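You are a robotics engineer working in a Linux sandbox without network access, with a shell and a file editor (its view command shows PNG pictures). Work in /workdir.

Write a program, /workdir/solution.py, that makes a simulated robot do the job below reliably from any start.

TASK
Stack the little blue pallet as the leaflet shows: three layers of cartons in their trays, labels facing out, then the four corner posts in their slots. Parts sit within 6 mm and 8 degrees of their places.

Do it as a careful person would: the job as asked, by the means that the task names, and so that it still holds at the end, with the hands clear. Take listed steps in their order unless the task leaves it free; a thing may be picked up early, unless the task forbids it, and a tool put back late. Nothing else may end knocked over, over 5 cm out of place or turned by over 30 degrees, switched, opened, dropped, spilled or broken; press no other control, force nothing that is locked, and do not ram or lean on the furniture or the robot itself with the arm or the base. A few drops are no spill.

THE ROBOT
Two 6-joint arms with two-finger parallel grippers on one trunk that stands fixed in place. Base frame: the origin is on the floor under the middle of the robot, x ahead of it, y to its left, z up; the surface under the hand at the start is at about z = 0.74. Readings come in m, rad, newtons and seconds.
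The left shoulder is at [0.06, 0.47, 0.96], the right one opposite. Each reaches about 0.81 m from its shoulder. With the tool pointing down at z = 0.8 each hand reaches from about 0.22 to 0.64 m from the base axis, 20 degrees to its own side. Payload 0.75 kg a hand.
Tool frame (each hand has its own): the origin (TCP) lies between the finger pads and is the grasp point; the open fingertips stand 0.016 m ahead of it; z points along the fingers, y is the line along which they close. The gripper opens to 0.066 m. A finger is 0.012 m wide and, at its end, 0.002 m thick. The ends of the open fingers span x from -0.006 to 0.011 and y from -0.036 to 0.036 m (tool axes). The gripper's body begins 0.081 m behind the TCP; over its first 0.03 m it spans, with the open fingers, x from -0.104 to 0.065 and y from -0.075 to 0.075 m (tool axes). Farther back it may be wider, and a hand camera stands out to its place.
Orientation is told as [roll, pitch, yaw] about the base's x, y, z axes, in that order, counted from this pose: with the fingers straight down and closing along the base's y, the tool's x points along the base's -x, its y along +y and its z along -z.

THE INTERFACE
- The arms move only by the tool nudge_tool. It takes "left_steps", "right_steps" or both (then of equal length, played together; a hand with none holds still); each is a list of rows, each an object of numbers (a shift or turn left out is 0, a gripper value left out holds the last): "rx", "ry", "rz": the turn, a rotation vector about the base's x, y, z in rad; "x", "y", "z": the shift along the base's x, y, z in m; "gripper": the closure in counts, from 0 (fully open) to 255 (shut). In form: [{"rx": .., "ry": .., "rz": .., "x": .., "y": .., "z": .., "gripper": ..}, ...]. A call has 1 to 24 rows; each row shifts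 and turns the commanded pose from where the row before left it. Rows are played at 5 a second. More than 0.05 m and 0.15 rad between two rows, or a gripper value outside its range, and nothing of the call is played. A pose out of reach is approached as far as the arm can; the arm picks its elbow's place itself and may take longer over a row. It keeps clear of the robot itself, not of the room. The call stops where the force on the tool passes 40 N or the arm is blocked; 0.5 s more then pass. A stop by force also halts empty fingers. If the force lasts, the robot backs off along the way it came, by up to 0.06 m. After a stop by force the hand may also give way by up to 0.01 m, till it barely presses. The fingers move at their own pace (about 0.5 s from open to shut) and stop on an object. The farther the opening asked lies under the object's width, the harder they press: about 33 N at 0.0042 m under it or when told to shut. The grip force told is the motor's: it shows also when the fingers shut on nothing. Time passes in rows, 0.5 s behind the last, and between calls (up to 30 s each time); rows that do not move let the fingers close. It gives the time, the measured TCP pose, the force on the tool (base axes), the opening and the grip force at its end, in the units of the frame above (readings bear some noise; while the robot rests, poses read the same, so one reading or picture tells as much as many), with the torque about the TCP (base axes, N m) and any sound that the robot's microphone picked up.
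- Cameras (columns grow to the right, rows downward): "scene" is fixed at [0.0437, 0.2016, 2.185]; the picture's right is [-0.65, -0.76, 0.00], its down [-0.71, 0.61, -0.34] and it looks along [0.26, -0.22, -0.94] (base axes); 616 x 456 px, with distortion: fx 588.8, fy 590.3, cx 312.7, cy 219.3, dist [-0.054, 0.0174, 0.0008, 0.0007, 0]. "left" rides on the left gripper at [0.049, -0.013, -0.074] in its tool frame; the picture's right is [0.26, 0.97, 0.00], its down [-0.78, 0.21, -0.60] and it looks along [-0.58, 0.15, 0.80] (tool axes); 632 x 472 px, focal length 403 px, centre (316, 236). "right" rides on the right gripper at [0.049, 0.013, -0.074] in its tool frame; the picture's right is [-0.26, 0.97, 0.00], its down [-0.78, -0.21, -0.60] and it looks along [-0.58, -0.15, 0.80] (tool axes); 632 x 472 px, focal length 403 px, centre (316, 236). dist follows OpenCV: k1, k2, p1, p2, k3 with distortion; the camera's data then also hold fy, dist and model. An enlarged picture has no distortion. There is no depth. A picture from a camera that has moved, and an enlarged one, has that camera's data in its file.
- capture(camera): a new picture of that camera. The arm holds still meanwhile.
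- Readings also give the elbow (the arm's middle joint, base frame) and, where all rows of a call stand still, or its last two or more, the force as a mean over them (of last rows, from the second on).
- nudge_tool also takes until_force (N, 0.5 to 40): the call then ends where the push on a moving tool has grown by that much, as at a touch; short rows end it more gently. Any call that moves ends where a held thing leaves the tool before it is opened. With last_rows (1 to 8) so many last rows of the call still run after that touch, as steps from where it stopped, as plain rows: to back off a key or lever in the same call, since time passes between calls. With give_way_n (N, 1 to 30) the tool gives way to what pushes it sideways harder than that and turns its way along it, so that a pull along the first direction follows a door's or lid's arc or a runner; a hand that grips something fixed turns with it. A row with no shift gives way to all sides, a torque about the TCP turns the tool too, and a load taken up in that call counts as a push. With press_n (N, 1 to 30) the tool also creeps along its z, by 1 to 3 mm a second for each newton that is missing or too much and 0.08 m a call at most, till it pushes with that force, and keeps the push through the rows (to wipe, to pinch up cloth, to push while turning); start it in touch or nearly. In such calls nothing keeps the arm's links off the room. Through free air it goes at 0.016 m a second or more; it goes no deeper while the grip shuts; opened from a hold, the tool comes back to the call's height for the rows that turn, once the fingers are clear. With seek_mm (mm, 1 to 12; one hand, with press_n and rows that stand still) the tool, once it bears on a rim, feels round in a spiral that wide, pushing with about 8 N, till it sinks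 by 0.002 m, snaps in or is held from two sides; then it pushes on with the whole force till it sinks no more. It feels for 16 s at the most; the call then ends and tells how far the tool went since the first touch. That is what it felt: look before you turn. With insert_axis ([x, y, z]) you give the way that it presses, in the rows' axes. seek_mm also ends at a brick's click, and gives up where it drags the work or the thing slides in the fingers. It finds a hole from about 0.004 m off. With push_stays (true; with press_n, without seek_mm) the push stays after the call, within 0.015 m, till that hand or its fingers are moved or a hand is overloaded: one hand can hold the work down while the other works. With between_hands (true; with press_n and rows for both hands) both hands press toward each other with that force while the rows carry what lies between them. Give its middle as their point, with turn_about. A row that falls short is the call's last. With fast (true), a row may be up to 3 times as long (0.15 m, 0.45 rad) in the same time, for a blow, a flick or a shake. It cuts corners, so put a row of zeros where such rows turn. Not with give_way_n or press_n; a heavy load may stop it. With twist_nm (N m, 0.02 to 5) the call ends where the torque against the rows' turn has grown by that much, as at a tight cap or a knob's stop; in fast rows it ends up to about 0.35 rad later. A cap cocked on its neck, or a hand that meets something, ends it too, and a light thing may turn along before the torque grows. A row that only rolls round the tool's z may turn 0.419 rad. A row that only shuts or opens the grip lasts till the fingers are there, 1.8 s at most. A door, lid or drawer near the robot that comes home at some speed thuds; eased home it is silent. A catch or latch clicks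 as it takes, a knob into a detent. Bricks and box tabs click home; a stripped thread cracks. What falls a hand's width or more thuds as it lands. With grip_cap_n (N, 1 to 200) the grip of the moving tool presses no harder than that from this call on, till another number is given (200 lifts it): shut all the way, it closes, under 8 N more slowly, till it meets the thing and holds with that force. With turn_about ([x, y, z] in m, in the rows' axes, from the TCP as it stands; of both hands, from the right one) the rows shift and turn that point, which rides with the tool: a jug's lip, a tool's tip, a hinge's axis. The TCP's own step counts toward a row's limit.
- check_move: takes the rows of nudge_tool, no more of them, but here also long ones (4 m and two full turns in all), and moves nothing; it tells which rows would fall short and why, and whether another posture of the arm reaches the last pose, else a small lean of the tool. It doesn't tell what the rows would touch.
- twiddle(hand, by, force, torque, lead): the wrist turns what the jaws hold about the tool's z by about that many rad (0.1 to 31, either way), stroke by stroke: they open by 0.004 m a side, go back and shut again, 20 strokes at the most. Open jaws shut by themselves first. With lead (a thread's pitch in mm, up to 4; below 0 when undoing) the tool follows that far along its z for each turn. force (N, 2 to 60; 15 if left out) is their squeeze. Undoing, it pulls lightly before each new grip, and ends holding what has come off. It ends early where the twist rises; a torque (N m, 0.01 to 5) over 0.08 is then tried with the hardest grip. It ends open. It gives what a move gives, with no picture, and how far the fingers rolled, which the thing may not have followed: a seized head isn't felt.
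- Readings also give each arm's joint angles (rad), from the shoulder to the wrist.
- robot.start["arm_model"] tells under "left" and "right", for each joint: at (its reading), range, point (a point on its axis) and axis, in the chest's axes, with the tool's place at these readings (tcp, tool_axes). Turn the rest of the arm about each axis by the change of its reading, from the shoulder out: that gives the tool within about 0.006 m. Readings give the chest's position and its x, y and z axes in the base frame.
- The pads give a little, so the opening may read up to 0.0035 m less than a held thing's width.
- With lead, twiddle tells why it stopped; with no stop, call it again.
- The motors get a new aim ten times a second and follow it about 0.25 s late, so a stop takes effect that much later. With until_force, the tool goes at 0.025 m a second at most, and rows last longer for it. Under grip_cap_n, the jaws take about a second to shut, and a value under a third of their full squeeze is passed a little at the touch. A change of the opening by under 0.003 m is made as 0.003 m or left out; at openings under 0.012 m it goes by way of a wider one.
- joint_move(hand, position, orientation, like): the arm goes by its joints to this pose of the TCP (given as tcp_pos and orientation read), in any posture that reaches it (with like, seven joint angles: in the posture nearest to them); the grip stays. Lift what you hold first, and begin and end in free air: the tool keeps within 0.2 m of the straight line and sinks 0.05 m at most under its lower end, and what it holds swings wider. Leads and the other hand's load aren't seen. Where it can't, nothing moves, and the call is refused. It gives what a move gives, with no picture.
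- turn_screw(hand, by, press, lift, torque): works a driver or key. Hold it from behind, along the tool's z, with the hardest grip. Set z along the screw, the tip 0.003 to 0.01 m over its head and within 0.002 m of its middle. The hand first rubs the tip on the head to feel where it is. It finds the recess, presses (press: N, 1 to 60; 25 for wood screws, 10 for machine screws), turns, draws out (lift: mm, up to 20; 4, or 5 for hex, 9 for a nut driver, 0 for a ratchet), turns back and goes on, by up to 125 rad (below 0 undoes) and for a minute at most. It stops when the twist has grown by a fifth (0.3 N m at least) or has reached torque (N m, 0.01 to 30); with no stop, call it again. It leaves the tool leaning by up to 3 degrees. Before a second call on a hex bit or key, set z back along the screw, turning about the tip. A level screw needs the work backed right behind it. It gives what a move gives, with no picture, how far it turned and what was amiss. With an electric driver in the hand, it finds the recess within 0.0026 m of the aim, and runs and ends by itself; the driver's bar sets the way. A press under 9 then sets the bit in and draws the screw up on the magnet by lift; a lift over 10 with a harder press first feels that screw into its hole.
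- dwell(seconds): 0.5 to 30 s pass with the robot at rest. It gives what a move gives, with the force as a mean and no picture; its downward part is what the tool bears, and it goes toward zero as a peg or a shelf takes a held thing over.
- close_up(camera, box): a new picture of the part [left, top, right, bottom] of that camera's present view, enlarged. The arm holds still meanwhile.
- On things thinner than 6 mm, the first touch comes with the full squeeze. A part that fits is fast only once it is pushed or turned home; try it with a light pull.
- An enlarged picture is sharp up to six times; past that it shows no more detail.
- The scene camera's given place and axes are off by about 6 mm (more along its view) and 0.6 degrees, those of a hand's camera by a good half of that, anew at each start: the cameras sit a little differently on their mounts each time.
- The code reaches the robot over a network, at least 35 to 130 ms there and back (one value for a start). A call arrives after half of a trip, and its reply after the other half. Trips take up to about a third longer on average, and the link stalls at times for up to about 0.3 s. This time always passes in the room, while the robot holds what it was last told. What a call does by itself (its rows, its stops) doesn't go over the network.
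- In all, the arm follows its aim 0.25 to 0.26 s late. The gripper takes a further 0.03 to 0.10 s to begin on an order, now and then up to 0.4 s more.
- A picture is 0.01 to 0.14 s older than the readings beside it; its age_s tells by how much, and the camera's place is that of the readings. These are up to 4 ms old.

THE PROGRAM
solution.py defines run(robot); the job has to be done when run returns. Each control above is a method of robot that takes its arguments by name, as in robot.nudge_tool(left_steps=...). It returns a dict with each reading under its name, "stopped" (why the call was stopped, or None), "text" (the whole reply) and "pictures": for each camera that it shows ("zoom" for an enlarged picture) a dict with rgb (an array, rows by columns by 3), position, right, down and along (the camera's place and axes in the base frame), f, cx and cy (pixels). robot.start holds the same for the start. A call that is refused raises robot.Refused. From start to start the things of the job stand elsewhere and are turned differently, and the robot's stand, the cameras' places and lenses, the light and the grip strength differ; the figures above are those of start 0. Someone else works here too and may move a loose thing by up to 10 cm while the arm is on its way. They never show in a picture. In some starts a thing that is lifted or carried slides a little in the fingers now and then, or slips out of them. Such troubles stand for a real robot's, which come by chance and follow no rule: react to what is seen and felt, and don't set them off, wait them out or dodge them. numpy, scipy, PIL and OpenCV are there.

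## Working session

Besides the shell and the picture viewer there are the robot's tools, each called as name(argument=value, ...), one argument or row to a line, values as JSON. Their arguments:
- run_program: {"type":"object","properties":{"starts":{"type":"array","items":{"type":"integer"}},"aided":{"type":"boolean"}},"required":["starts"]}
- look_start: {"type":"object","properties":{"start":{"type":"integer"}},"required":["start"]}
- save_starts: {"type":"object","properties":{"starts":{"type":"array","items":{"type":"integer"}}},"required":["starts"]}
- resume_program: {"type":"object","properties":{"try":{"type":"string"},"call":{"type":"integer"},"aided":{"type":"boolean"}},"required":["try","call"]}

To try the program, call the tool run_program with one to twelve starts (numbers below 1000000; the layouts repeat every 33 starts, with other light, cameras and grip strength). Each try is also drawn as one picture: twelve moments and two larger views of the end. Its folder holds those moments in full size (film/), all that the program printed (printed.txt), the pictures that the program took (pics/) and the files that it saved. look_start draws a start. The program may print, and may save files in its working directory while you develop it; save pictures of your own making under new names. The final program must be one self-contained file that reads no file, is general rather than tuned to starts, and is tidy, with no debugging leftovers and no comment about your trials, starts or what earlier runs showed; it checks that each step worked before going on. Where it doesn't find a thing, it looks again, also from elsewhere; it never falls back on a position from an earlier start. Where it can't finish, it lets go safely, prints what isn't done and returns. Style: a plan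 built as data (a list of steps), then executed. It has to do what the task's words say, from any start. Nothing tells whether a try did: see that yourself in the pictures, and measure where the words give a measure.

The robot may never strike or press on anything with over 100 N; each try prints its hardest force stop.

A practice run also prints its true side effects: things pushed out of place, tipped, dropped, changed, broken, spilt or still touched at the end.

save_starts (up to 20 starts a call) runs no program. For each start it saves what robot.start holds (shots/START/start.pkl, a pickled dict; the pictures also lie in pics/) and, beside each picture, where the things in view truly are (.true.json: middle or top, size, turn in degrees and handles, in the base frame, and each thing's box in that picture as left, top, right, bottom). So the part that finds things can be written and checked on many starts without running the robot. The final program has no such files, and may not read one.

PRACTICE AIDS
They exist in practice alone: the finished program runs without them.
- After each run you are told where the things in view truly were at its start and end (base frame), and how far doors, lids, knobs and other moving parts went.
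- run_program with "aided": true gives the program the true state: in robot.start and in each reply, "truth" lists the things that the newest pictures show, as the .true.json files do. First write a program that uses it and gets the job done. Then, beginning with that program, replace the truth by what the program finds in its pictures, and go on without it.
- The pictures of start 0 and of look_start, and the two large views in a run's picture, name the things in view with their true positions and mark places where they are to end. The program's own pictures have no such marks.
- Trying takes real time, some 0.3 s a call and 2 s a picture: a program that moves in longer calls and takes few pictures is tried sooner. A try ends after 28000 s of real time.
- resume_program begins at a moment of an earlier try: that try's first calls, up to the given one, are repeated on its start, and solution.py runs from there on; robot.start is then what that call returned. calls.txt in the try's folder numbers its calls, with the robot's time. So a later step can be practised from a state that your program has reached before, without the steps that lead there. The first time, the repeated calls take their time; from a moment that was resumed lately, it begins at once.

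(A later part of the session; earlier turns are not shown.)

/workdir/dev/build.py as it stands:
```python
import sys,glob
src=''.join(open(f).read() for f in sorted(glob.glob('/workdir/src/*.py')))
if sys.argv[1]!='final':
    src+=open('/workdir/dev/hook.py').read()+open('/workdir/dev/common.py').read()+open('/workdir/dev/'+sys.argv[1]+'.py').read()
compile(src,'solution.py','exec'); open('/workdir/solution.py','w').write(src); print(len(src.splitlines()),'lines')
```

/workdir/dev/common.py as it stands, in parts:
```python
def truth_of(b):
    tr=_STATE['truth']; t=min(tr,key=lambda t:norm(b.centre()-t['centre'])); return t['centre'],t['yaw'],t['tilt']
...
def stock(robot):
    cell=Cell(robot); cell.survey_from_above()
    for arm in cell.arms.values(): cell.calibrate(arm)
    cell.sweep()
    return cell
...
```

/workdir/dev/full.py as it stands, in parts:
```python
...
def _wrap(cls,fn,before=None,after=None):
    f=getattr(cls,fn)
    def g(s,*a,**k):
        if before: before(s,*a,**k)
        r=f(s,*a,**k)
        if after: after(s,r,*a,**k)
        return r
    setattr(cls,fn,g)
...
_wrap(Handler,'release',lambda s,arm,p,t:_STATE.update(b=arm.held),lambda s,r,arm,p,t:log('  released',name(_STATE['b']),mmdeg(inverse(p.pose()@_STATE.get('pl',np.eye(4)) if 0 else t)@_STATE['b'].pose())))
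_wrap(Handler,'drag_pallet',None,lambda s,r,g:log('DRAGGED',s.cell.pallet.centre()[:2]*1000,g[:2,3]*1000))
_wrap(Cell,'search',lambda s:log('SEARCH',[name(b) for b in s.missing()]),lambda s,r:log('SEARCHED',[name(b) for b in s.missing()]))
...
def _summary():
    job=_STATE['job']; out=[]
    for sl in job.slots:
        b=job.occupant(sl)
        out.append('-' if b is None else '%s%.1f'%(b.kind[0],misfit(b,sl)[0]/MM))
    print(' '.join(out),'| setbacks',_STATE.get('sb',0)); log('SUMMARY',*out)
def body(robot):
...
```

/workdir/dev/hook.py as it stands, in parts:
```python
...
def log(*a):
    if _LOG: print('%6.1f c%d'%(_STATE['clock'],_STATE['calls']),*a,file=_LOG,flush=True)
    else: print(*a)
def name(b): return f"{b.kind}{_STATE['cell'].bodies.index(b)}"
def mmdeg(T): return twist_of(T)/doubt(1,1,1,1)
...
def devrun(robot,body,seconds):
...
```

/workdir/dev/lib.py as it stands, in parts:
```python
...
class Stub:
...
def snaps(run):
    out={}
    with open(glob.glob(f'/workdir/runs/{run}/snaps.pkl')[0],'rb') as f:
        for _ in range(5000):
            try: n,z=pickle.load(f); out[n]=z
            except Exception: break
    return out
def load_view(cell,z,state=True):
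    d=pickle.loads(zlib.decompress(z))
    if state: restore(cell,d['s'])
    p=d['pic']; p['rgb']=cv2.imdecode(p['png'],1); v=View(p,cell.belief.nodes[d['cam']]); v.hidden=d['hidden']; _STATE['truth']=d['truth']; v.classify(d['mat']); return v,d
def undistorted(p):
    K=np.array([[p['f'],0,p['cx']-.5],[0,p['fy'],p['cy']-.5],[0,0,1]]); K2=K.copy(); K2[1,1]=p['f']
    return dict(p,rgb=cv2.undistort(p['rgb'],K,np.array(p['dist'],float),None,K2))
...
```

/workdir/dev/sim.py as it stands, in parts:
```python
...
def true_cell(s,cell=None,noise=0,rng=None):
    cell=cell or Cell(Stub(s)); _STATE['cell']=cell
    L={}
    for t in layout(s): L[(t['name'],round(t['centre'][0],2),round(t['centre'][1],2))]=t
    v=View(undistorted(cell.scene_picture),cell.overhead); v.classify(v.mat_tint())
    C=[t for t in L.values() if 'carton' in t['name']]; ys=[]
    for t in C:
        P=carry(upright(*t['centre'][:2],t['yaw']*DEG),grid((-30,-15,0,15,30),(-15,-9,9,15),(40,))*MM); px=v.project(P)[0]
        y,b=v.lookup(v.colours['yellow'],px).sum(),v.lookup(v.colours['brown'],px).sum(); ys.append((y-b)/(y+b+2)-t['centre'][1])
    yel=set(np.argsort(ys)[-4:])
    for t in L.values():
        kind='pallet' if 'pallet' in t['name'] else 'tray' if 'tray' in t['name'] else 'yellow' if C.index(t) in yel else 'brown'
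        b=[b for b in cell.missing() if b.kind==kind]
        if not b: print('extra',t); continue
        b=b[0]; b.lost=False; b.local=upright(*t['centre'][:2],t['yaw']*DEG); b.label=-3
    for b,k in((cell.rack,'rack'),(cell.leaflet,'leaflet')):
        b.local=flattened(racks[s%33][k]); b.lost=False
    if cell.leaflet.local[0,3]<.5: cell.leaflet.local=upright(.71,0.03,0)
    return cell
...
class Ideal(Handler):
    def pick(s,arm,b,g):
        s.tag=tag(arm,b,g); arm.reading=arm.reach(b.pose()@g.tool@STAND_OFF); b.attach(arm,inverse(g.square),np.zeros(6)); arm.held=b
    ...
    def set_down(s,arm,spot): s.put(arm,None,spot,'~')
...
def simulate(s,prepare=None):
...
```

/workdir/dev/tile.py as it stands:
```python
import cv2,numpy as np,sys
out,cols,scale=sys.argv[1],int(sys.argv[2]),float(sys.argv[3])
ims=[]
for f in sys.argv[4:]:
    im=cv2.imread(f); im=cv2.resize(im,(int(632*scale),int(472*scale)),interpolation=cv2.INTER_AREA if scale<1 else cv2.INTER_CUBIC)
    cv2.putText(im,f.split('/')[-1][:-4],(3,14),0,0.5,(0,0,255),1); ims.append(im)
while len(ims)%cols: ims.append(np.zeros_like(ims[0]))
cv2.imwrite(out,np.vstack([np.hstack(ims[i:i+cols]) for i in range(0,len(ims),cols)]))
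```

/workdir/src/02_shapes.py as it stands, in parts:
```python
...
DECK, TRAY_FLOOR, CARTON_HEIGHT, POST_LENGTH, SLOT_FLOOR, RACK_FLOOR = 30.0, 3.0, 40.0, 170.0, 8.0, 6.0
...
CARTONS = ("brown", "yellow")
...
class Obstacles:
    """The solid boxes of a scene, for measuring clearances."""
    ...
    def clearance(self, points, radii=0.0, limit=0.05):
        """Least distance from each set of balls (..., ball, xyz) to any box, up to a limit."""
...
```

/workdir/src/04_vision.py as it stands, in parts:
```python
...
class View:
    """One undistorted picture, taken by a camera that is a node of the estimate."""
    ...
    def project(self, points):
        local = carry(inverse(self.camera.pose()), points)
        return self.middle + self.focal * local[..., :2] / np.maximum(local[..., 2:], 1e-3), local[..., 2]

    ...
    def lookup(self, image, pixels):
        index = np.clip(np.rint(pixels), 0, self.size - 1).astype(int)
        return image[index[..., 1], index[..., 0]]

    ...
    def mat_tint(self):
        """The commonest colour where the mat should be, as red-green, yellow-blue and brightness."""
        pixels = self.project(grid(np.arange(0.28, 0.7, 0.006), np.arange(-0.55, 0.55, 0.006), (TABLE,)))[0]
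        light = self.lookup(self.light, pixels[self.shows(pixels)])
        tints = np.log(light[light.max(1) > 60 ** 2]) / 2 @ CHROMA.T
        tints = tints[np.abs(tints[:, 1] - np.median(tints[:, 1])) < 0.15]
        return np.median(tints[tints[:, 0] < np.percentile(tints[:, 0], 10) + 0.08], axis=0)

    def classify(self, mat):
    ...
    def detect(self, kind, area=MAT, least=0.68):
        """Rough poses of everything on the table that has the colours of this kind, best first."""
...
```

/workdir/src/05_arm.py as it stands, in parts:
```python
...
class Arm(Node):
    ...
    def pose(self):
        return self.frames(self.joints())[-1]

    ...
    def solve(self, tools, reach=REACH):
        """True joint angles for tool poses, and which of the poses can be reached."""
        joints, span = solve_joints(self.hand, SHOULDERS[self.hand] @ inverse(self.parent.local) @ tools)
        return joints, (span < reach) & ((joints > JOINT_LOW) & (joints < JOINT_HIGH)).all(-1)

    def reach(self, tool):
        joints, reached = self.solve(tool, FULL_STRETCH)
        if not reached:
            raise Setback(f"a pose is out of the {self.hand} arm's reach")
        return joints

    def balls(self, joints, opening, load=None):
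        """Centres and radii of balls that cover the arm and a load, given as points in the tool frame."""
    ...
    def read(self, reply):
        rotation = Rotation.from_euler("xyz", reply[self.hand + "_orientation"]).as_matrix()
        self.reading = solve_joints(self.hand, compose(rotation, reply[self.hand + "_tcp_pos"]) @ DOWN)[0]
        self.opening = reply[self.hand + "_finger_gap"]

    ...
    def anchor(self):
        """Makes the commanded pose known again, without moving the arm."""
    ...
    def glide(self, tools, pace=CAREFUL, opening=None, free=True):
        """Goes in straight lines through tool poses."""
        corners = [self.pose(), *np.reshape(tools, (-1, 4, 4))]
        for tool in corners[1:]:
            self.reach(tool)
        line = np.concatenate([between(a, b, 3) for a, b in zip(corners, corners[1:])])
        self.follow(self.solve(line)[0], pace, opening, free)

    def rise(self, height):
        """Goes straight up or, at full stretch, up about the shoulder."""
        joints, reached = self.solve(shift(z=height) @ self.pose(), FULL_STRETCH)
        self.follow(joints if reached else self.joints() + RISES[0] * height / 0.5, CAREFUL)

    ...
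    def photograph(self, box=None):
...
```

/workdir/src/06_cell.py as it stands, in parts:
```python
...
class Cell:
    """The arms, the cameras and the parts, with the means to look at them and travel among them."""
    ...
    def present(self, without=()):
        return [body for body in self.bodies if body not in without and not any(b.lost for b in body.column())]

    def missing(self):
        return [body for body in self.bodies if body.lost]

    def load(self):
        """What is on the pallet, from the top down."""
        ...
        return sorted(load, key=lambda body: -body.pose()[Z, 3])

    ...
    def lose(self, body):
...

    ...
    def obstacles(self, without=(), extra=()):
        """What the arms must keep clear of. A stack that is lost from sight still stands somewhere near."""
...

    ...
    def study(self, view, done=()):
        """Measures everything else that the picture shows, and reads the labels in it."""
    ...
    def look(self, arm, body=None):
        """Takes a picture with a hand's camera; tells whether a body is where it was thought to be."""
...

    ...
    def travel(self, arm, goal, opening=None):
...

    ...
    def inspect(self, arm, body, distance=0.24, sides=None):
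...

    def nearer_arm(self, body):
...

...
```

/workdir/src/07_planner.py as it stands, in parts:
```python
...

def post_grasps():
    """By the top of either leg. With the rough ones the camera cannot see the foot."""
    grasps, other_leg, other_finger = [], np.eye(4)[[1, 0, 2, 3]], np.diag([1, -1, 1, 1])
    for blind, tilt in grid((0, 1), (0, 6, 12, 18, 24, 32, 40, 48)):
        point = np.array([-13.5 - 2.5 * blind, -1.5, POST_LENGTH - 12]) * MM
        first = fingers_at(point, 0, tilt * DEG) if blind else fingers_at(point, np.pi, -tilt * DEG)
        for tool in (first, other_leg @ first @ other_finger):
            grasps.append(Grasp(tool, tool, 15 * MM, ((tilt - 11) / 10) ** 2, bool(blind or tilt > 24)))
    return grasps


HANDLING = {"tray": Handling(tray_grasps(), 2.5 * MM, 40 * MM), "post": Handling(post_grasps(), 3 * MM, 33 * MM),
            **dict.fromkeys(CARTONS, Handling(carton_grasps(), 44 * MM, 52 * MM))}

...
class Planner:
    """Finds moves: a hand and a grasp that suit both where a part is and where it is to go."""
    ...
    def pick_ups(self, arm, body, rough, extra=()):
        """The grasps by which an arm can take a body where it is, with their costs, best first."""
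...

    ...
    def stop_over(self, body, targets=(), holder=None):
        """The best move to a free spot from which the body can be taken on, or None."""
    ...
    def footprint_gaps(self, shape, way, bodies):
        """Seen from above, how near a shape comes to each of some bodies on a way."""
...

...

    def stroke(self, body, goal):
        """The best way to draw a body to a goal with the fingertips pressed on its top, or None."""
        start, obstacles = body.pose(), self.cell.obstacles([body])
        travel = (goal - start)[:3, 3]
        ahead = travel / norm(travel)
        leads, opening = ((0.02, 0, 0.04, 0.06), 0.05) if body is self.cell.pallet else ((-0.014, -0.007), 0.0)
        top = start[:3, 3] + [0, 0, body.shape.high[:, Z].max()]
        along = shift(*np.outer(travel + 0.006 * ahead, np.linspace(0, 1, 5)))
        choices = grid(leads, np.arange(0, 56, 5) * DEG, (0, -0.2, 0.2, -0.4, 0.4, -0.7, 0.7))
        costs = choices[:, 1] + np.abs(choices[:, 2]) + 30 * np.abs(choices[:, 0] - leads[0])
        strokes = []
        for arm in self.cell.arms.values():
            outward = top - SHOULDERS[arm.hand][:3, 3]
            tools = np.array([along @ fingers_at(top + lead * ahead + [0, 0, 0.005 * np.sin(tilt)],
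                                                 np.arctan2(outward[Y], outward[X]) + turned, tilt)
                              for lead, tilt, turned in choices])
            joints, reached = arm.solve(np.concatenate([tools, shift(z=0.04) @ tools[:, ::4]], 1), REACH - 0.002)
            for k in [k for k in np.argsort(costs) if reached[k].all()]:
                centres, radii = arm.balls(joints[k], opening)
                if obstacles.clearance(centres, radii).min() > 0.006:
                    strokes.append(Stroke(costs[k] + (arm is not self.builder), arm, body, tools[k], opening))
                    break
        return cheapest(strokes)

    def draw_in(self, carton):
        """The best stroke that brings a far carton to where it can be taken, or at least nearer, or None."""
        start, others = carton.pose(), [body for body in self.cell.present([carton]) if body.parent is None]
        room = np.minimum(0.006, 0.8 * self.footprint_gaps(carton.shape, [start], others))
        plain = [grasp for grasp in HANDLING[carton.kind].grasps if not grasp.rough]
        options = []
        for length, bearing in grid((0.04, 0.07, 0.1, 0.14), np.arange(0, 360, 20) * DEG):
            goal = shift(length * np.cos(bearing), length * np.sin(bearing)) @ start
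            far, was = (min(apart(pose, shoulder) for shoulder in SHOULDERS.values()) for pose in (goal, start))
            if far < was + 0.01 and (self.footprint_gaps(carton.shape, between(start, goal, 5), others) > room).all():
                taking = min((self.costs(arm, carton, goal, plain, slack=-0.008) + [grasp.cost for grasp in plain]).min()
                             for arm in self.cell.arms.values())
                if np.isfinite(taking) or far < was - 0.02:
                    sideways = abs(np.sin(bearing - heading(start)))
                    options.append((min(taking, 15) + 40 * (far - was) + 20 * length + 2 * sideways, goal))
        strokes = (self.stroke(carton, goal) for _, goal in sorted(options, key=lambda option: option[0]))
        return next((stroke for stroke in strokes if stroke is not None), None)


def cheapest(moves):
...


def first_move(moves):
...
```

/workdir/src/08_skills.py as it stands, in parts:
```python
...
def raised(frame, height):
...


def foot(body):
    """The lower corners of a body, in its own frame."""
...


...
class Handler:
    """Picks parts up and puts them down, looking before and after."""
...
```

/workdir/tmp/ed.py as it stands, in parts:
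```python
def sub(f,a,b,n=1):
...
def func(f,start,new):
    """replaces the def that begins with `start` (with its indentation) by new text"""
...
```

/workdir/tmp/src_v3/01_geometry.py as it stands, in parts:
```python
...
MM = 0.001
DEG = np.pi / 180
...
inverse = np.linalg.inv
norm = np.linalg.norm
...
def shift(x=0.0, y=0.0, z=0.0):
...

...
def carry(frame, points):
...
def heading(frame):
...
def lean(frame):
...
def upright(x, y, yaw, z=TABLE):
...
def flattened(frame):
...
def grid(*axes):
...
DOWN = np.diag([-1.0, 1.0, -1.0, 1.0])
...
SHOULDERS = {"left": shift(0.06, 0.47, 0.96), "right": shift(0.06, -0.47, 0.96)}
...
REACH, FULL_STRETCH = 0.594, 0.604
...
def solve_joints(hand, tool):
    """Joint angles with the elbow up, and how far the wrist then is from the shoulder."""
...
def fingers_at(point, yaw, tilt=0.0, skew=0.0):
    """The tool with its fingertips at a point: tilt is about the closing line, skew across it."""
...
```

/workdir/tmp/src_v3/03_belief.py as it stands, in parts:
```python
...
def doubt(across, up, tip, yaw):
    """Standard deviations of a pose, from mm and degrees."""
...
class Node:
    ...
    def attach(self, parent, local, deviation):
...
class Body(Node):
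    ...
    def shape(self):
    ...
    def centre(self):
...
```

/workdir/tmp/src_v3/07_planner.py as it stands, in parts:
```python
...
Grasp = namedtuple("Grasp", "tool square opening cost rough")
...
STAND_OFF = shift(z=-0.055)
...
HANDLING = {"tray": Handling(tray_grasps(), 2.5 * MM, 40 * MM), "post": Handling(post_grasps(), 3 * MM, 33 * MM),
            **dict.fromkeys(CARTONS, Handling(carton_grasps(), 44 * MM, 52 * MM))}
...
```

```bash
cd /workdir && cat > tmp/t.py <<'E'
exec(open('/workdir/dev/sim.py').read().split("if __name__")[0])
cell=true_cell(15); print(cell.rack.pose()[:3,3],heading(cell.rack.pose())/DEG)
for p in cell.bodies[-4:]:
    top=p.pose()[:3,3]; d=top-SHOULDERS['right'][:3,3]; print(name(p),top,'d %.3f'%norm(d[:2]),'bearing %.0f'%(np.arctan2(d[1],d[0])/DEG),'yaw %.0f'%(heading(p.pose())/DEG))
cell=true_cell(0); v=View(undistorted(cell.scene_picture),cell.overhead); v.classify(v.mat_tint())
for b in cell.present():
    if b.kind in CARTONS:
        px=v.project(carry(b.pose(),grid((-30,-15,0,15,30),(-15,15),(40,))*MM))[0]; t=np.median(v.lookup(v.tints,px),0); print(name(b),b.centre()[:2],t,'%.2f'%(t[1]-t[0]/2))
E
python tmp/t.py; python dev/tile.py tmp/a.png 2 1.0 shots/6/pics/000_scene.png shots/15/pics/000_scene.png
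```

```text
[ 0.7  -0.34  0.74] 30.66988541414518
post18 [ 0.72 -0.28  0.75] d 0.683 bearing 16 yaw 31
post19 [ 0.65 -0.32  0.75] d 0.604 bearing 14 yaw 121
post20 [ 0.69 -0.39  0.75] d 0.633 bearing 7 yaw -149
post21 [ 0.76 -0.35  0.75] d 0.708 bearing 10 yaw -59
yellow6 [ 0.39 -0.23] [0.12 0.02 0.15] -0.04
yellow7 [ 0.37 -0.46] [ 0.18  0.02 -0.95] -0.07
yellow8 [ 0.41 -0.36] [ 0.16 -0.01 -0.48] -0.09
yellow9 [0.46 0.09] [ 0.17 -0.03 -0.09] -0.11
brown10 [ 0.34 -0.12] [0.11 0.02 0.37] -0.04
brown11 [0.52 0.35] [0.06 0.01 0.09] -0.02
brown12 [0.41 0.37] [0.13 0.07 0.24] 0.00
brown13 [ 0.76 -0.39] [ 0.1   0.04 -0.2 ] -0.01
brown14 [ 0.48 -0.25] [ 0.11  0.03 -0.19] -0.03
brown15 [0.46 0.22] [0.11 0.02 0.23] -0.03
brown16 [ 0.34 -0.02] [0.19 0.04 0.03] -0.05
brown17 [0.38 0.09] [0.17 0.03 0.18] -0.05
```

View /workdir/tmp/a.png

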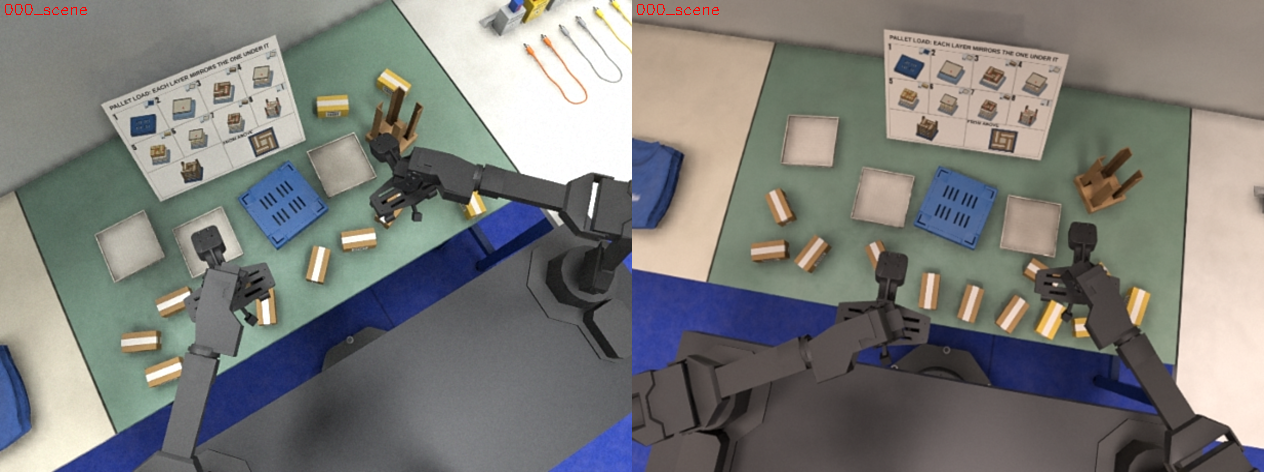

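```bash
cd /workdir && cat > dev/exp_drag.py <<'E'
def body(robot):
    cell=stock(robot); P=Planner(cell); H=Handler(cell,P)
    cartons=[b for b in cell.present() if b.kind in CARTONS]
    def room(b): return P.footprint_gaps(b.shape,[b.pose()],[o for o in cell.present([b]) if o.parent is None]).min()
    tested=0
    for b in sorted(cartons,key=lambda b:-room(b))[:6]:
        arm=cell.nearer_arm(b)
        if tested>=2: break
        tested+=1
        for n,lead in enumerate((-0.014,-0.006,0.0,0.007)):
            try:
                start=b.pose(); out=start[:3,3]-SHOULDERS[arm.hand][:3,3]
                ahead=start[:3,1]*np.sign(start[:3,1]@-out)*(1 if n%2==0 else -1)
                top=start[:3,3]+[0,0,.04]; st=None
                for tilt in (45,35,20,0):
                    tools=shift(*np.outer(.03*ahead,np.linspace(0,1,5)))@fingers_at(top+lead*ahead+[0,0,.005*np.sin(tilt*DEG)],np.arctan2(out[1],out[0]),tilt*DEG)
                    j,ok=arm.solve(np.concatenate([tools,raised(tools,.04)]))
                    if ok.all() and cell.obstacles([b]).clearance(*arm.balls(j,0.)).min()>.006: st=tools; break
                if st is None: print('no stroke'); break
                cell.travel(arm,arm.reach(raised(st[0],.04)),.04); cell.look(arm,b); c0=truth_of(b)
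                arm.glide(raised(st[0],0.012),opening=0.)
                arm.glide([raised(st[0],0.004),raised(st[0],-0.009)],free=False); z0=(arm.pose()-st[0])[2,3]
                arm.glide(raised(st,-0.009),0.012,free=False); moved=(arm.pose()-st[0])[:3,3]
                arm.photograph(); c1=truth_of(b)
                b.attach(None,flattened(shift(*moved)@b.pose()),doubt(10,.3,.15,8)); arm.rise(.04); ok=cell.inspect(arm,b,.28); c2=truth_of(b)
                print(name(b),'d %.2f tilt'%norm(out[:2]),tilt,'lead',lead,'z0 %.1f z1 %.1f hand %.1f'%(z0/MM,moved[2]/MM,moved@ahead/MM),'carton %.1f'%((np.array(c2[0])-c0[0])@ahead/MM),'yaw %.0f'%(c2[1]-c0[1]),'tip',c1[2],c2[2],ok)
                if not ok: cell.lose(b); break
            except Setback as e: print('setback',e); break
    # a force stop with a load, then anchoring
    arm=cell.arms['right']
    m=first_move(P.stop_over(b) for b in cartons if not b.lost and cell.nearer_arm(b) is arm)
    arm=m.arm; H.pick(arm,m.body,m.grasp); p=arm.pose()
    try: arm.glide(raised(p,-.115),free=False)
    except Setback as e: print('stop',str(e)[:60])
    r0=arm.pose(); arm.anchor(); print('anchor moved',mmdeg(inverse(r0)@arm.pose()),arm.adrift)
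    for k in range(4):
        g=raised(p,.01*(k%2)); arm.glide(g); print(mmdeg(inverse(g)@arm.pose()))
    H.set_down(arm,m.target)
def run(robot): devrun(robot,body,700)
E
python dev/build.py exp_drag
```

```text
2101 lines
```

run_program(
  starts=[6,1],
  aided=true,
)

```text
start 6: the program ran to its end; ended at 150 s after 87 calls; force stops 1, the hardest at 40 N; side effects: none; picture: runs/018_start6/film.png
truly, at the start (base frame, m): model pallet middle [0.583, 0.018, 0.755], turned -81.0 degrees; layer tray middle [0.596, 0.233, 0.747], turned -94.0 degrees; small carton middle [0.404, -0.1, 0.76], turned -112.0 degrees; small carton middle [0.429, -0.214, 0.76], turned 112.0 degrees; small carton middle [0.453, 0.482, 0.76], turned 66.0 degrees; small carton middle [0.36, 0.459, 0.76], turned -99.0 degrees; layer tray middle [0.604, -0.17, 0.747], turned -96.0 degrees; small carton middle [0.46, -0.31, 0.76], turned -12.0 degrees; small carton middle [0.348, -0.404, 0.76], turned 170.0 degrees; small carton middle [0.76, -0.233, 0.76], turned -116.0 degrees; small carton middle [0.73, -0.412, 0.76], turned -158.0 degrees; layer tray middle [0.688, 0.413, 0.747], turned -92.0 degrees; small carton middle [0.496, 0.367, 0.76], turned 84.0 degrees; small carton middle [0.4, 0.019, 0.76], turned 137.0 degrees; small carton middle [0.471, 0.224, 0.76], turned -100.0 degrees; small carton middle [0.375, 0.18, 0.76], turned 156.0 degrees
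truly, at the end (base frame, m): model pallet middle [0.583, 0.018, 0.755], turned -81.0 degrees; layer tray middle [0.596, 0.233, 0.747], turned -94.0 degrees; small carton middle [0.404, -0.1, 0.76], turned -112.0 degrees; small carton middle [0.429, -0.214, 0.76], turned 112.0 degrees; small carton middle [0.453, 0.482, 0.76], turned 66.0 degrees; small carton middle [0.36, 0.459, 0.76], turned -99.0 degrees; layer tray middle [0.604, -0.17, 0.747], turned -96.0 degrees; small carton middle [0.457, -0.333, 0.76], turned 0.0 degrees; small carton middle [0.374, -0.406, 0.76], turned 169.0 degrees; small carton middle [0.76, -0.233, 0.76], turned -116.0 degrees; small carton middle [0.73, -0.412, 0.76], turned -158.0 degrees; layer tray middle [0.688, 0.413, 0.747], turned -92.0 degrees; small carton middle [0.496, 0.367, 0.76], turned 84.0 degrees; small carton middle [0.4, 0.019, 0.76], turned 137.0 degrees; small carton middle [0.471, 0.224, 0.76], turned -100.0 degrees; small carton middle [0.375, 0.18, 0.76], turned 156.0 degrees
yellow7 d 0.29 tilt 0 lead -0.014 z0 -0.0 z1 0.4 hand 18.0 carton 18.1 yaw 0 tip 0 0 True
yellow7 d 0.29 tilt 0 lead -0.006 z0 -0.4 z1 -0.0 hand 20.0 carton 19.6 yaw -1 tip 0 0 True
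yellow7 d 0.31 tilt 0 lead 0.0 z0 -0.4 z1 0.1 hand 18.2 carton 20.6 yaw 1 tip 0 0 True
yellow7 d 0.30 tilt 0 lead 0.007 z0 -0.4 z1 0.2 hand 22.3 carton 21.6 yaw -1 tip 0 0 True
no stroke
stop the right arm was stopped: stopped in row 8 (right hand): th
anchor moved [-0.2   0.58 -0.1  -0.13  0.11  0.12] False
[-1.04  0.31  1.69 -0.01 -0.17  0.18]
[-0.2   0.19  1.18 -0.19 -0.2  -0.18]
[-0.1  -0.48 -0.9   0.06  0.12 -0.12]
[ 1.58 -1.24  1.38  0.09  0.09  0.11]
real 106 s, cpu 12 s, 29 pictures

start 1: the program ran to its end; ended at 231 s after 125 calls; force stops 1, the hardest at 40 N; side effects: none; picture: runs/018_start1/film.png
truly, at the start (base frame, m): model pallet middle [0.519, -0.073, 0.755], turned -99.0 degrees; layer tray middle [0.567, 0.139, 0.747], turned -83.0 degrees; small carton middle [0.38, -0.262, 0.76], turned 13.0 degrees; small carton middle [0.288, -0.178, 0.76], turned 82.0 degrees; small carton middle [0.451, 0.381, 0.76], turned 53.0 degrees; small carton middle [0.345, 0.395, 0.76], turned 44.0 degrees; layer tray middle [0.572, -0.273, 0.747], turned -92.0 degrees; small carton middle [0.343, -0.364, 0.76], turned 78.0 degrees; small carton middle [0.459, -0.595, 0.76], turned 127.0 degrees; small carton middle [0.573, -0.545, 0.76], turned 72.0 degrees; small carton middle [0.316, -0.465, 0.76], turned -156.0 degrees; layer tray middle [0.724, 0.332, 0.747], turned 109.0 degrees; small carton middle [0.413, 0.185, 0.76], turned -94.0 degrees; small carton middle [0.317, 0.276, 0.76], turned 112.0 degrees; small carton middle [0.344, -0.058, 0.76], turned -58.0 degrees; small carton middle [0.37, 0.066, 0.76], turned -113.0 degrees
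truly, at the end (base frame, m): model pallet middle [0.519, -0.073, 0.755], turned -99.0 degrees; layer tray middle [0.567, 0.139, 0.747], turned -83.0 degrees; small carton middle [0.38, -0.262, 0.76], turned 13.0 degrees; small carton middle [0.288, -0.178, 0.76], turned 82.0 degrees; small carton middle [0.474, 0.381, 0.76], turned 53.0 degrees; small carton middle [0.345, 0.395, 0.76], turned 44.0 degrees; layer tray middle [0.572, -0.273, 0.747], turned -92.0 degrees; small carton middle [0.343, -0.364, 0.76], turned 78.0 degrees; small carton middle [0.461, -0.578, 0.76], turned 120.0 degrees; small carton middle [0.573, -0.545, 0.76], turned 72.0 degrees; small carton middle [0.316, -0.465, 0.76], turned -156.0 degrees; layer tray middle [0.724, 0.332, 0.747], turned 109.0 degrees; small carton middle [0.413, 0.185, 0.76], turned -94.0 degrees; small carton middle [0.317, 0.276, 0.76], turned 112.0 degrees; small carton middle [0.344, -0.058, 0.76], turned -58.0 degrees; small carton middle [0.37, 0.066, 0.76], turned -113.0 degrees
yellow6 d 0.41 tilt 20 lead -0.014 z0 -1.6 z1 -0.9 hand 21.6 carton 21.8 yaw 0 tip 0 0 True
yellow6 d 0.40 tilt 20 lead -0.006 z0 -1.6 z1 -1.6 hand 25.3 carton 25.0 yaw 0 tip 0 0 True
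yellow6 d 0.42 tilt 20 lead 0.0 z0 -1.3 z1 -0.8 hand 21.7 carton 22.6 yaw -1 tip 0 0 True
yellow6 d 0.41 tilt 20 lead 0.007 z0 -1.1 z1 -1.0 hand 25.9 carton 25.8 yaw -1 tip 0 0 True
brown12 d 0.40 tilt 20 lead -0.014 z0 0.9 z1 0.1 hand 19.4 carton 22.0 yaw 0 tip 0 0 True
brown12 d 0.38 tilt 20 lead -0.006 z0 -0.3 z1 -0.5 hand 31.3 carton 30.9 yaw 0 tip 0 0 True
brown12 d 0.41 tilt 20 lead 0.0 z0 -0.0 z1 0.3 hand 20.1 carton 22.2 yaw 0 tip 0 0 True
brown12 d 0.39 tilt 20 lead 0.007 z0 -0.5 z1 -0.4 hand 32.5 carton 31.5 yaw 0 tip 0 0 True
stop the right arm was stopped: stopped in row 7 (right hand): th
anchor moved [ 0.38 -0.34 -0.03  0.11  0.12  0.  ] False
[ 1.01  0.01  1.44  0.09  0.41 -0.06]
[ 1.03 -0.17  0.87 -0.04  0.19 -0.21]
[ 0.3  -0.78  0.8   0.17  0.   -0.16]
[ 0.53 -0.18  0.49  0.09  0.07 -0.03]
real 158 s, cpu 15 s, 41 pictures
```

```bash
cd /workdir
python - <<'E'
exec(open('/workdir/tmp/ed.py').read())
func('07','    def stroke(','''
    def stroke(self, body, goal):
        """The best way to draw a body to a goal with the fingertips pressed on its top, or None."""
        start, obstacles = body.pose(), self.cell.obstacles([body])
        travel = (goal - start)[:3, 3]
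        ahead = travel / norm(travel)
        if body is self.cell.pallet:
            spots, opening = np.outer((0.02, 0, 0.04, 0.06), ahead), 0.05
        else:
            spots, opening = grid((0, -0.024, 0.024), (0, -0.005, 0.005)) @ start[:3, :2].T, 0.0
        top = start[:3, 3] + [0, 0, body.shape.high[:, Z].max()]
        along = shift(*np.outer(travel + 0.008 * ahead, np.linspace(0, 1, 5)))
        angles = grid(np.arange(0, 61, 5), (0, -10, 10, -20, 20, -30, 30, -45, 45)) * DEG
        costs = (30 * norm(spots - spots[0], axis=1)[:, None] + np.abs(angles).sum(1)).ravel()
        strokes = []
        for arm in self.cell.arms.values():
            outward = top - SHOULDERS[arm.hand][:3, 3]
            hands = [fingers_at(top + [0, 0, 0.005 * np.sin(tilt)], np.arctan2(outward[Y], outward[X]) + turned, tilt)
                     for tilt, turned in angles]
            tools = along @ (shift(*spots.T)[:, None] @ np.array(hands)).reshape(-1, 1, 4, 4)
            joints, reached = arm.solve(np.concatenate([tools, shift(z=0.04) @ tools[:, :1]], 1), REACH + 0.004)
            total = costs + 3 * np.clip(1 - joints[..., 2].min(1) / 0.8, 0, 1) + (arm is not self.builder)
            for k in [k for k in np.argsort(total) if reached[k].all()][:120]:
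                if obstacles.clearance(*arm.balls(joints[k], opening)).min() > 0.007:
                    strokes.append(Stroke(total[k], arm, body, tools[k], opening))
                    break
        return cheapest(strokes)
''')
sub('07','''                    sideways = abs(np.sin(bearing - heading(start)))
                    options.append((min(taking, 15) + 40 * (far - was) + 20 * length + 2 * sideways, goal))''','''                    options.append((min(taking, 15) + 40 * (far - was) + 20 * length, goal))''')
func('07','def post_grasps(','''
def post_grasps():
    """By the top of either leg. With the rough ones the camera cannot see the foot."""
    grasps, other_leg, other_finger = [], np.eye(4)[[1, 0, 2, 3]], np.diag([1, -1, 1, 1])
    for blind, tilt in grid((0, 1), (-44, -34, -24, -12, 0, 6, 12, 18, 24, 32, 40, 48)):
        backward = max(-tilt, 0)
        point = np.array([-13.5 - 2.5 * blind - backward / 10, -1.5, POST_LENGTH - 12 + backward / 12]) * MM
        first = fingers_at(point, 0, tilt * DEG) if blind else fingers_at(point, np.pi, -tilt * DEG)
        for tool in (first, other_leg @ first @ other_finger):
            grasps.append(Grasp(tool, tool, 15 * MM, min(((tilt - 11) / 10) ** 2, 3 + abs(tilt) / 8),
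                                bool(blind or not 0 <= tilt <= 24)))
    return grasps
''')
s=open('/workdir/dev/sim.py').read()
s=s.replace("""    C=[t for t in L.values() if 'carton' in t['name']]; ys=[]
""","""    C=[t for t in L.values() if 'carton' in t['name']]; ys=[]
    G=v.detect('pallet')+v.detect('tray')+v.detect('brown')+v.detect('yellow'); pairs=[]
    for g in G:
        t=min(L.values(),key=lambda t:norm(t['centre'][:2]-g[:2,3])); pairs.append(g[:2,3]-t['centre'][:2])
    off=np.median(pairs,0)
""").replace("P=carry(upright(*t['centre'][:2],t['yaw']*DEG)","P=carry(upright(*(t['centre'][:2]+off),t['yaw']*DEG)")
open('/workdir/dev/sim.py','w').write(s)
E
cat > dev/simall.sh <<'E'
cd /workdir; (timeout 570 python dev/sim.py "range(0,33,2)" > tmp/s0.txt 2>&1 &) ; timeout 570 python dev/sim.py "range(1,33,2)" > tmp/s1.txt 2>&1; while pgrep -f dev/sim.py >/dev/null; do sleep 2; done; cat tmp/s0.txt tmp/s1.txt | sort -n | sed -E 's/ ~?[lr][btyp][0-9]+ / /g; s/ ~?[lr][btyp][0-9]+ / /g;s/ ~?[lr][btyp][0-9]+ / /g' | cut -c1-200
E
bash dev/simall.sh
```

```text
0 lost0 r0.489 > DRAG-r-yellow6(142mm,side1.0,tilt40) ~rp18R ~rp21R n 27 t26
1 lost0 r0.476 > n 24 t21
2 lost0 r0.466 > > ~lb13 ~rp21R n 27 t22
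3 lost0 r0.468 > > ~ry6R n 26 t29
4 lost0 r0.503 > ~ry6R ~lb10R n 26 t37
5 lost0 r0.504 > ~rp21R n 24 t30
6 lost0 r0.476 > > ~ry9R DRAG-r-yellow8(72mm,side1.0,tilt60) ~ry8R ~rp18R ~rp21R n 32 t38
7 lost0 r0.489 > lb12 ~rp21R n 22 t22
8 lost0 r0.477 > > ~rb10R n 24 t26
9 lost0 r0.465 > n 26 t32
10 lost0 r0.465 > n 27 t38
11 lost0 r0.491 > ~ry9R ~rb10R n 24 t25
12 lost0 r0.476 > ~rp18R ~rp21R n 27 t29
13 lost0 r0.501 > > ~rp18R ~rp21R n 29 t38
14 lost0 r0.477 > > ~ry8R n 25 t29
15 lost0 r0.476 > ~rp18R ~rp21R STUCK post 3: no hand can take the part n 26 t29
16 lost0 r0.476 > > n 27 t34
17 lost0 r0.479 > ~ry6R ~rp21R n 29 t48
18 lost0 r0.479 > ~ry6R n 28 t41
19 lost0 r0.476 > ~rp18R ~rp21R n 27 t33
20 lost0 r0.491 > lb12 n 24 t31
21 lost0 r0.466 > ~lb10R n 28 t41
22 lost0 r0.465 > n 25 t30
23 lost0 r0.500 > n 26 t36
24 lost0 r0.489 > n 24 t28
25 lost0 r0.477 > ~ry6R ~ry7R n 27 t29
26 lost0 r0.497 > ~lb13 n 28 t41
27 lost0 r0.468 > n 27 t31
28 lost0 r0.477 > ~ry6R ~rp21R n 24 t24
29 lost0 r0.476 > > ~rp18R ~rp21R n 30 t35
30 lost0 r0.480 ~rb10R > > ~ry8R ~lb16R n 26 t32
31 lost0 r0.467 > ~lb14R ~rp18R n 27 t31
32 lost0 r0.466 > ~lb13 n 27 t26
```

```bash
cd /workdir && cat > tmp/t.py <<'E'
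exec(open('/workdir/dev/sim.py').read().split("if __name__")[0])
job=simulate(15); cell=job.cell; P=job.planner; arm=cell.arms['right']
for p in cell.bodies[-4:]:
    print(name(p),name(p.parent) if p.parent else None,p.pose()[:3,3],[(round(c,1),round(lean(g.tool@DOWN)/DEG),g.rough) for c,g in P.pick_ups(arm,p,True)])
    if p.parent is cell.rack:
        G=HANDLING['post'].grasps
        for k,g in enumerate(G):
            T=p.pose()@g.tool; tools=np.array([T,shift(z=.033)@T,T@STAND_OFF]); j,ok=arm.solve(tools)
            if solve_joints('right',tools)[1].max()<REACH:
                c,r=arm.balls(j,g.opening); r=r+.006*(r>0)
                print('  ',k,'%.0f'%(lean(g.tool@DOWN)/DEG),ok.all(),j[0],'own %.1f oth %.1f'%(Obstacles([(p.shape,p.pose())]).clearance(c,r).min()/MM,cell.obstacles([p]).clearance(c,r).min()/MM))
E
python tmp/t.py
```

```text
15 lost0 r0.476 ~rt4 ~rb10 ~rb11 ~rb16 > lb14 lt3 lt5 ~lb15 lb13 lb12 ~rp18R ~rp21R STUCK post 3: no hand can take the part n 26 t28
post18 pallet0 [ 0.44 -0.21  0.75] [(np.float64(0.4), 12, False), (np.float64(0.4), 12, True), (np.float64(0.4), 12, True), (np.float64(0.4), 12, False), (np.float64(0.6), 6, False), (np.float64(0.6), 6, True), (np.float64(0.6), 6, True), (np.float64(0.6), 6, False), (np.float64(1.0), 18, False), (np.float64(1.0), 18, True), (np.float64(1.0), 18, True), (np.float64(1.0), 18, False), (np.float64(1.5), 0, True), (np.float64(1.5), 0, False), (np.float64(1.5), 0, True), (np.float64(1.5), 0, False), (np.float64(2.3), 24, True), (np.float64(2.3), 24, False), (np.float64(2.5), 24, True), (np.float64(2.7), 24, False), (np.float64(4.8), 12, True), (np.float64(4.8), 12, True), (np.float64(5.1), 32, True), (np.float64(5.1), 32, True), (np.float64(8.8), 40, True), (np.float64(8.8), 40, True), (np.float64(9.9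), 48, True), (np.float64(9.9), 48, True)]
post19 rack2 [ 0.65 -0.32  0.75] []
   1 44 True [ 0.17  0.55  1.42  0.55  0.5  -0.76] own 0.4 oth 39.1
   3 34 True [ 0.19  0.62  1.23  0.28  0.75 -0.5 ] own 0.4 oth 39.4
   5 24 True [ 0.21  0.73  0.97  0.15  1.05 -0.37] own 0.9 oth 39.9
   25 44 True [0.17 0.55 1.46 0.59 0.47 2.34] own 0.2 oth 39.6
   27 34 True [0.19 0.6  1.28 0.3  0.72 2.62] own -0.2 oth 39.6
   29 24 True [0.21 0.7  1.05 0.16 1.   2.75] own -0.0 oth 39.8
post20 rack2 [ 0.69 -0.39  0.75] []
   0 44 True [ 0.03  0.67  1.22  0.6   0.64 -0.88] own 0.4 oth 39.1
   2 34 True [ 0.05  0.75  1.    0.34  0.89 -0.63] own 0.4 oth 39.4
   24 44 True [0.02 0.66 1.26 0.63 0.62 2.22] own 0.2 oth 39.6
   26 34 True [0.05 0.72 1.06 0.36 0.85 2.49] own -0.2 oth 39.6
   28 24 True [0.07 0.85 0.77 0.2  1.15 2.63] own -0.0 oth 39.8
post21 pallet0 [ 0.47 -0.06  0.75] [(np.float64(0.4), 12, True), (np.float64(0.4), 12, False), (np.float64(0.5), 12, False), (np.float64(0.7), 12, True), (np.float64(0.7), 6, False), (np.float64(0.9), 6, True), (np.float64(1.0), 18, False), (np.float64(1.0), 18, True), (np.float64(1.0), 18, False), (np.float64(1.0), 18, True), (np.float64(2.3), 24, True), (np.float64(2.3), 24, False), (np.float64(2.3), 24, False), (np.float64(2.3), 24, True), (np.float64(5.1), 32, True), (np.float64(5.1), 32, True), (np.float64(5.1), 32, True), (np.float64(5.1), 32, True), (np.float64(8.8), 40, True), (np.float64(8.8), 40, True), (np.float64(8.8), 40, True), (np.float64(9.9), 48, True), (np.float64(9.9), 48, True)]
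```

```bash
cd /workdir && sed -i 's|- backward / 10, -1.5, POST_LENGTH - 12 + backward / 12\]|- backward / 4.5, -1.5, POST_LENGTH - 12 + backward / 15]|' src/07_planner.py && python tmp/t.py | cut -c1-250 && cat > tmp/det.py <<'E'
# detection regression on the first four overhead views of each logged start
exec(open('/workdir/dev/lib.py').read())
for r in ['017_start%d'%s for s in (0,1,2,3,4,6,7,9,11,14)]+['016_start12','016_start5']:
    s=int(r.split('start')[1]); S=snaps(r); cell=Cell(Stub(s)); _STATE['cell']=cell; out=[]
    for n in range(1,5):
        v,d=load_view(cell,S[n],state=n==1); _STATE['pics']=0
        import io,contextlib
        with contextlib.redirect_stdout(io.StringIO()): cell.study(v)
        out.append(len(cell.missing()))
    print(r,out,[name(b) for b in cell.missing()],'yellow y',np.array([b.centre()[1] for b in cell.present() if b.kind=='yellow']))
E
python tmp/det.py
```

```text
15 lost0 r0.476 ~rt4 ~rb10 ~rb11 ~rb16 > lb14 lt3 lt5 ~lb15 lb13 lb12 ~rp19R ~rp18R ~rp20R ~rp21R n 29 t27
post18 pallet0 [ 0.47 -0.06  0.75] [(np.float64(0.4), 12, True), (np.float64(0.4), 12, False), (np.float64(0.5), 12, False), (np.float64(0.7), 12, True), (np.float64(0.7), 6, False), (np.float64(0.9), 6, True), (np.float64(1.0), 18, False), (np.float
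post19 pallet0 [ 0.44 -0.21  0.75] [(np.float64(0.4), 12, False), (np.float64(0.4), 12, True), (np.float64(0.4), 12, True), (np.float64(0.4), 12, False), (np.float64(0.6), 6, False), (np.float64(0.6), 6, True), (np.float64(0.6), 6, True), (np.float64
post20 pallet0 [ 0.33 -0.03  0.75] [(np.float64(0.4), 12, True), (np.float64(0.4), 12, False), (np.float64(0.4), 12, True), (np.float64(0.5), 12, False), (np.float64(0.6), 6, True), (np.float64(0.6), 6, False), (np.float64(0.6), 6, True), (np.float64
post21 pallet0 [ 0.29 -0.18  0.75] [(np.float64(0.4), 12, False), (np.float64(0.4), 12, True), (np.float64(0.4), 12, True), (np.float64(0.4), 12, False), (np.float64(0.6), 6, True), (np.float64(0.6), 6, False), (np.float64(0.6), 6, False), (np.float6
017_start0 [0, 0, 0, 0] [] yellow y [-0.37 -0.25 -0.47 -0.39]
017_start1 [0, 0, 0, 0] [] yellow y [-0.59 -0.36 -0.46 -0.54]
017_start2 [7, 7, 8, 8] ['pallet0', 'rack2', 'tray5', 'yellow7', 'yellow8', 'yellow9', 'brown16', 'brown17'] yellow y [-0.41]
017_start3 [0, 0, 0, 0] [] yellow y [-0.39 -0.26 -0.27 -0.34]
017_start4 [0, 0, 0, 0] [] yellow y [-0.44 -0.33 -0.39 -0.09]
017_start6 [0, 0, 0, 0] [] yellow y [-0.31 -0.24 -0.4  -0.41]
017_start7 [0, 0, 0, 0] [] yellow y [-0.25 -0.38 -0.53 -0.32]
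017_start9 [0, 0, 0, 0] [] yellow y [-0.47 -0.34 -0.5  -0.36]
017_start11 [0, 0, 0, 0] [] yellow y [-0.21 -0.32 -0.33 -0.54]
017_start14 [0, 0, 0, 0] [] yellow y [-0.51  0.02 -0.47 -0.4 ]
016_start12 [0, 0, 0, 0] [] yellow y [-0.47 -0.35 -0.46 -0.28]
016_start5 [0, 0, 0, 0] [] yellow y [-0.11 -0.22 -0.55 -0.39]
```

```bash
cd /workdir && python - <<'E'
s=open('dev/full.py').read()
s=s.replace("_wrap(Handler,'drag_pallet',None,lambda s,r,g:log('DRAGGED',s.cell.pallet.centre()[:2]*1000,g[:2,3]*1000))","_wrap(Handler,'drag',lambda s,st:log('DRAG',st.arm.hand,name(st.body),st.body.centre()[:2]*1000,(st.tools[-1]-st.tools[0])[:2,3]*1000,'tilt %.0f'%(lean(st.tools[0]@DOWN)/DEG)),lambda s,r,st:log('DRAGGED',st.body.centre()[:2]*1000))")
s=s.replace("2700","2500")
s=s.replace("print(' '.join(out),'| setbacks',_STATE.get('sb',0))","print('worst',max([o[1:] for o in out]),'placed',sum(o!='-' for o in out),'| setbacks',_STATE.get('sb',0))")
open('dev/full.py','w').write(s)
E
python dev/build.py full
```

```text
2100 lines
```

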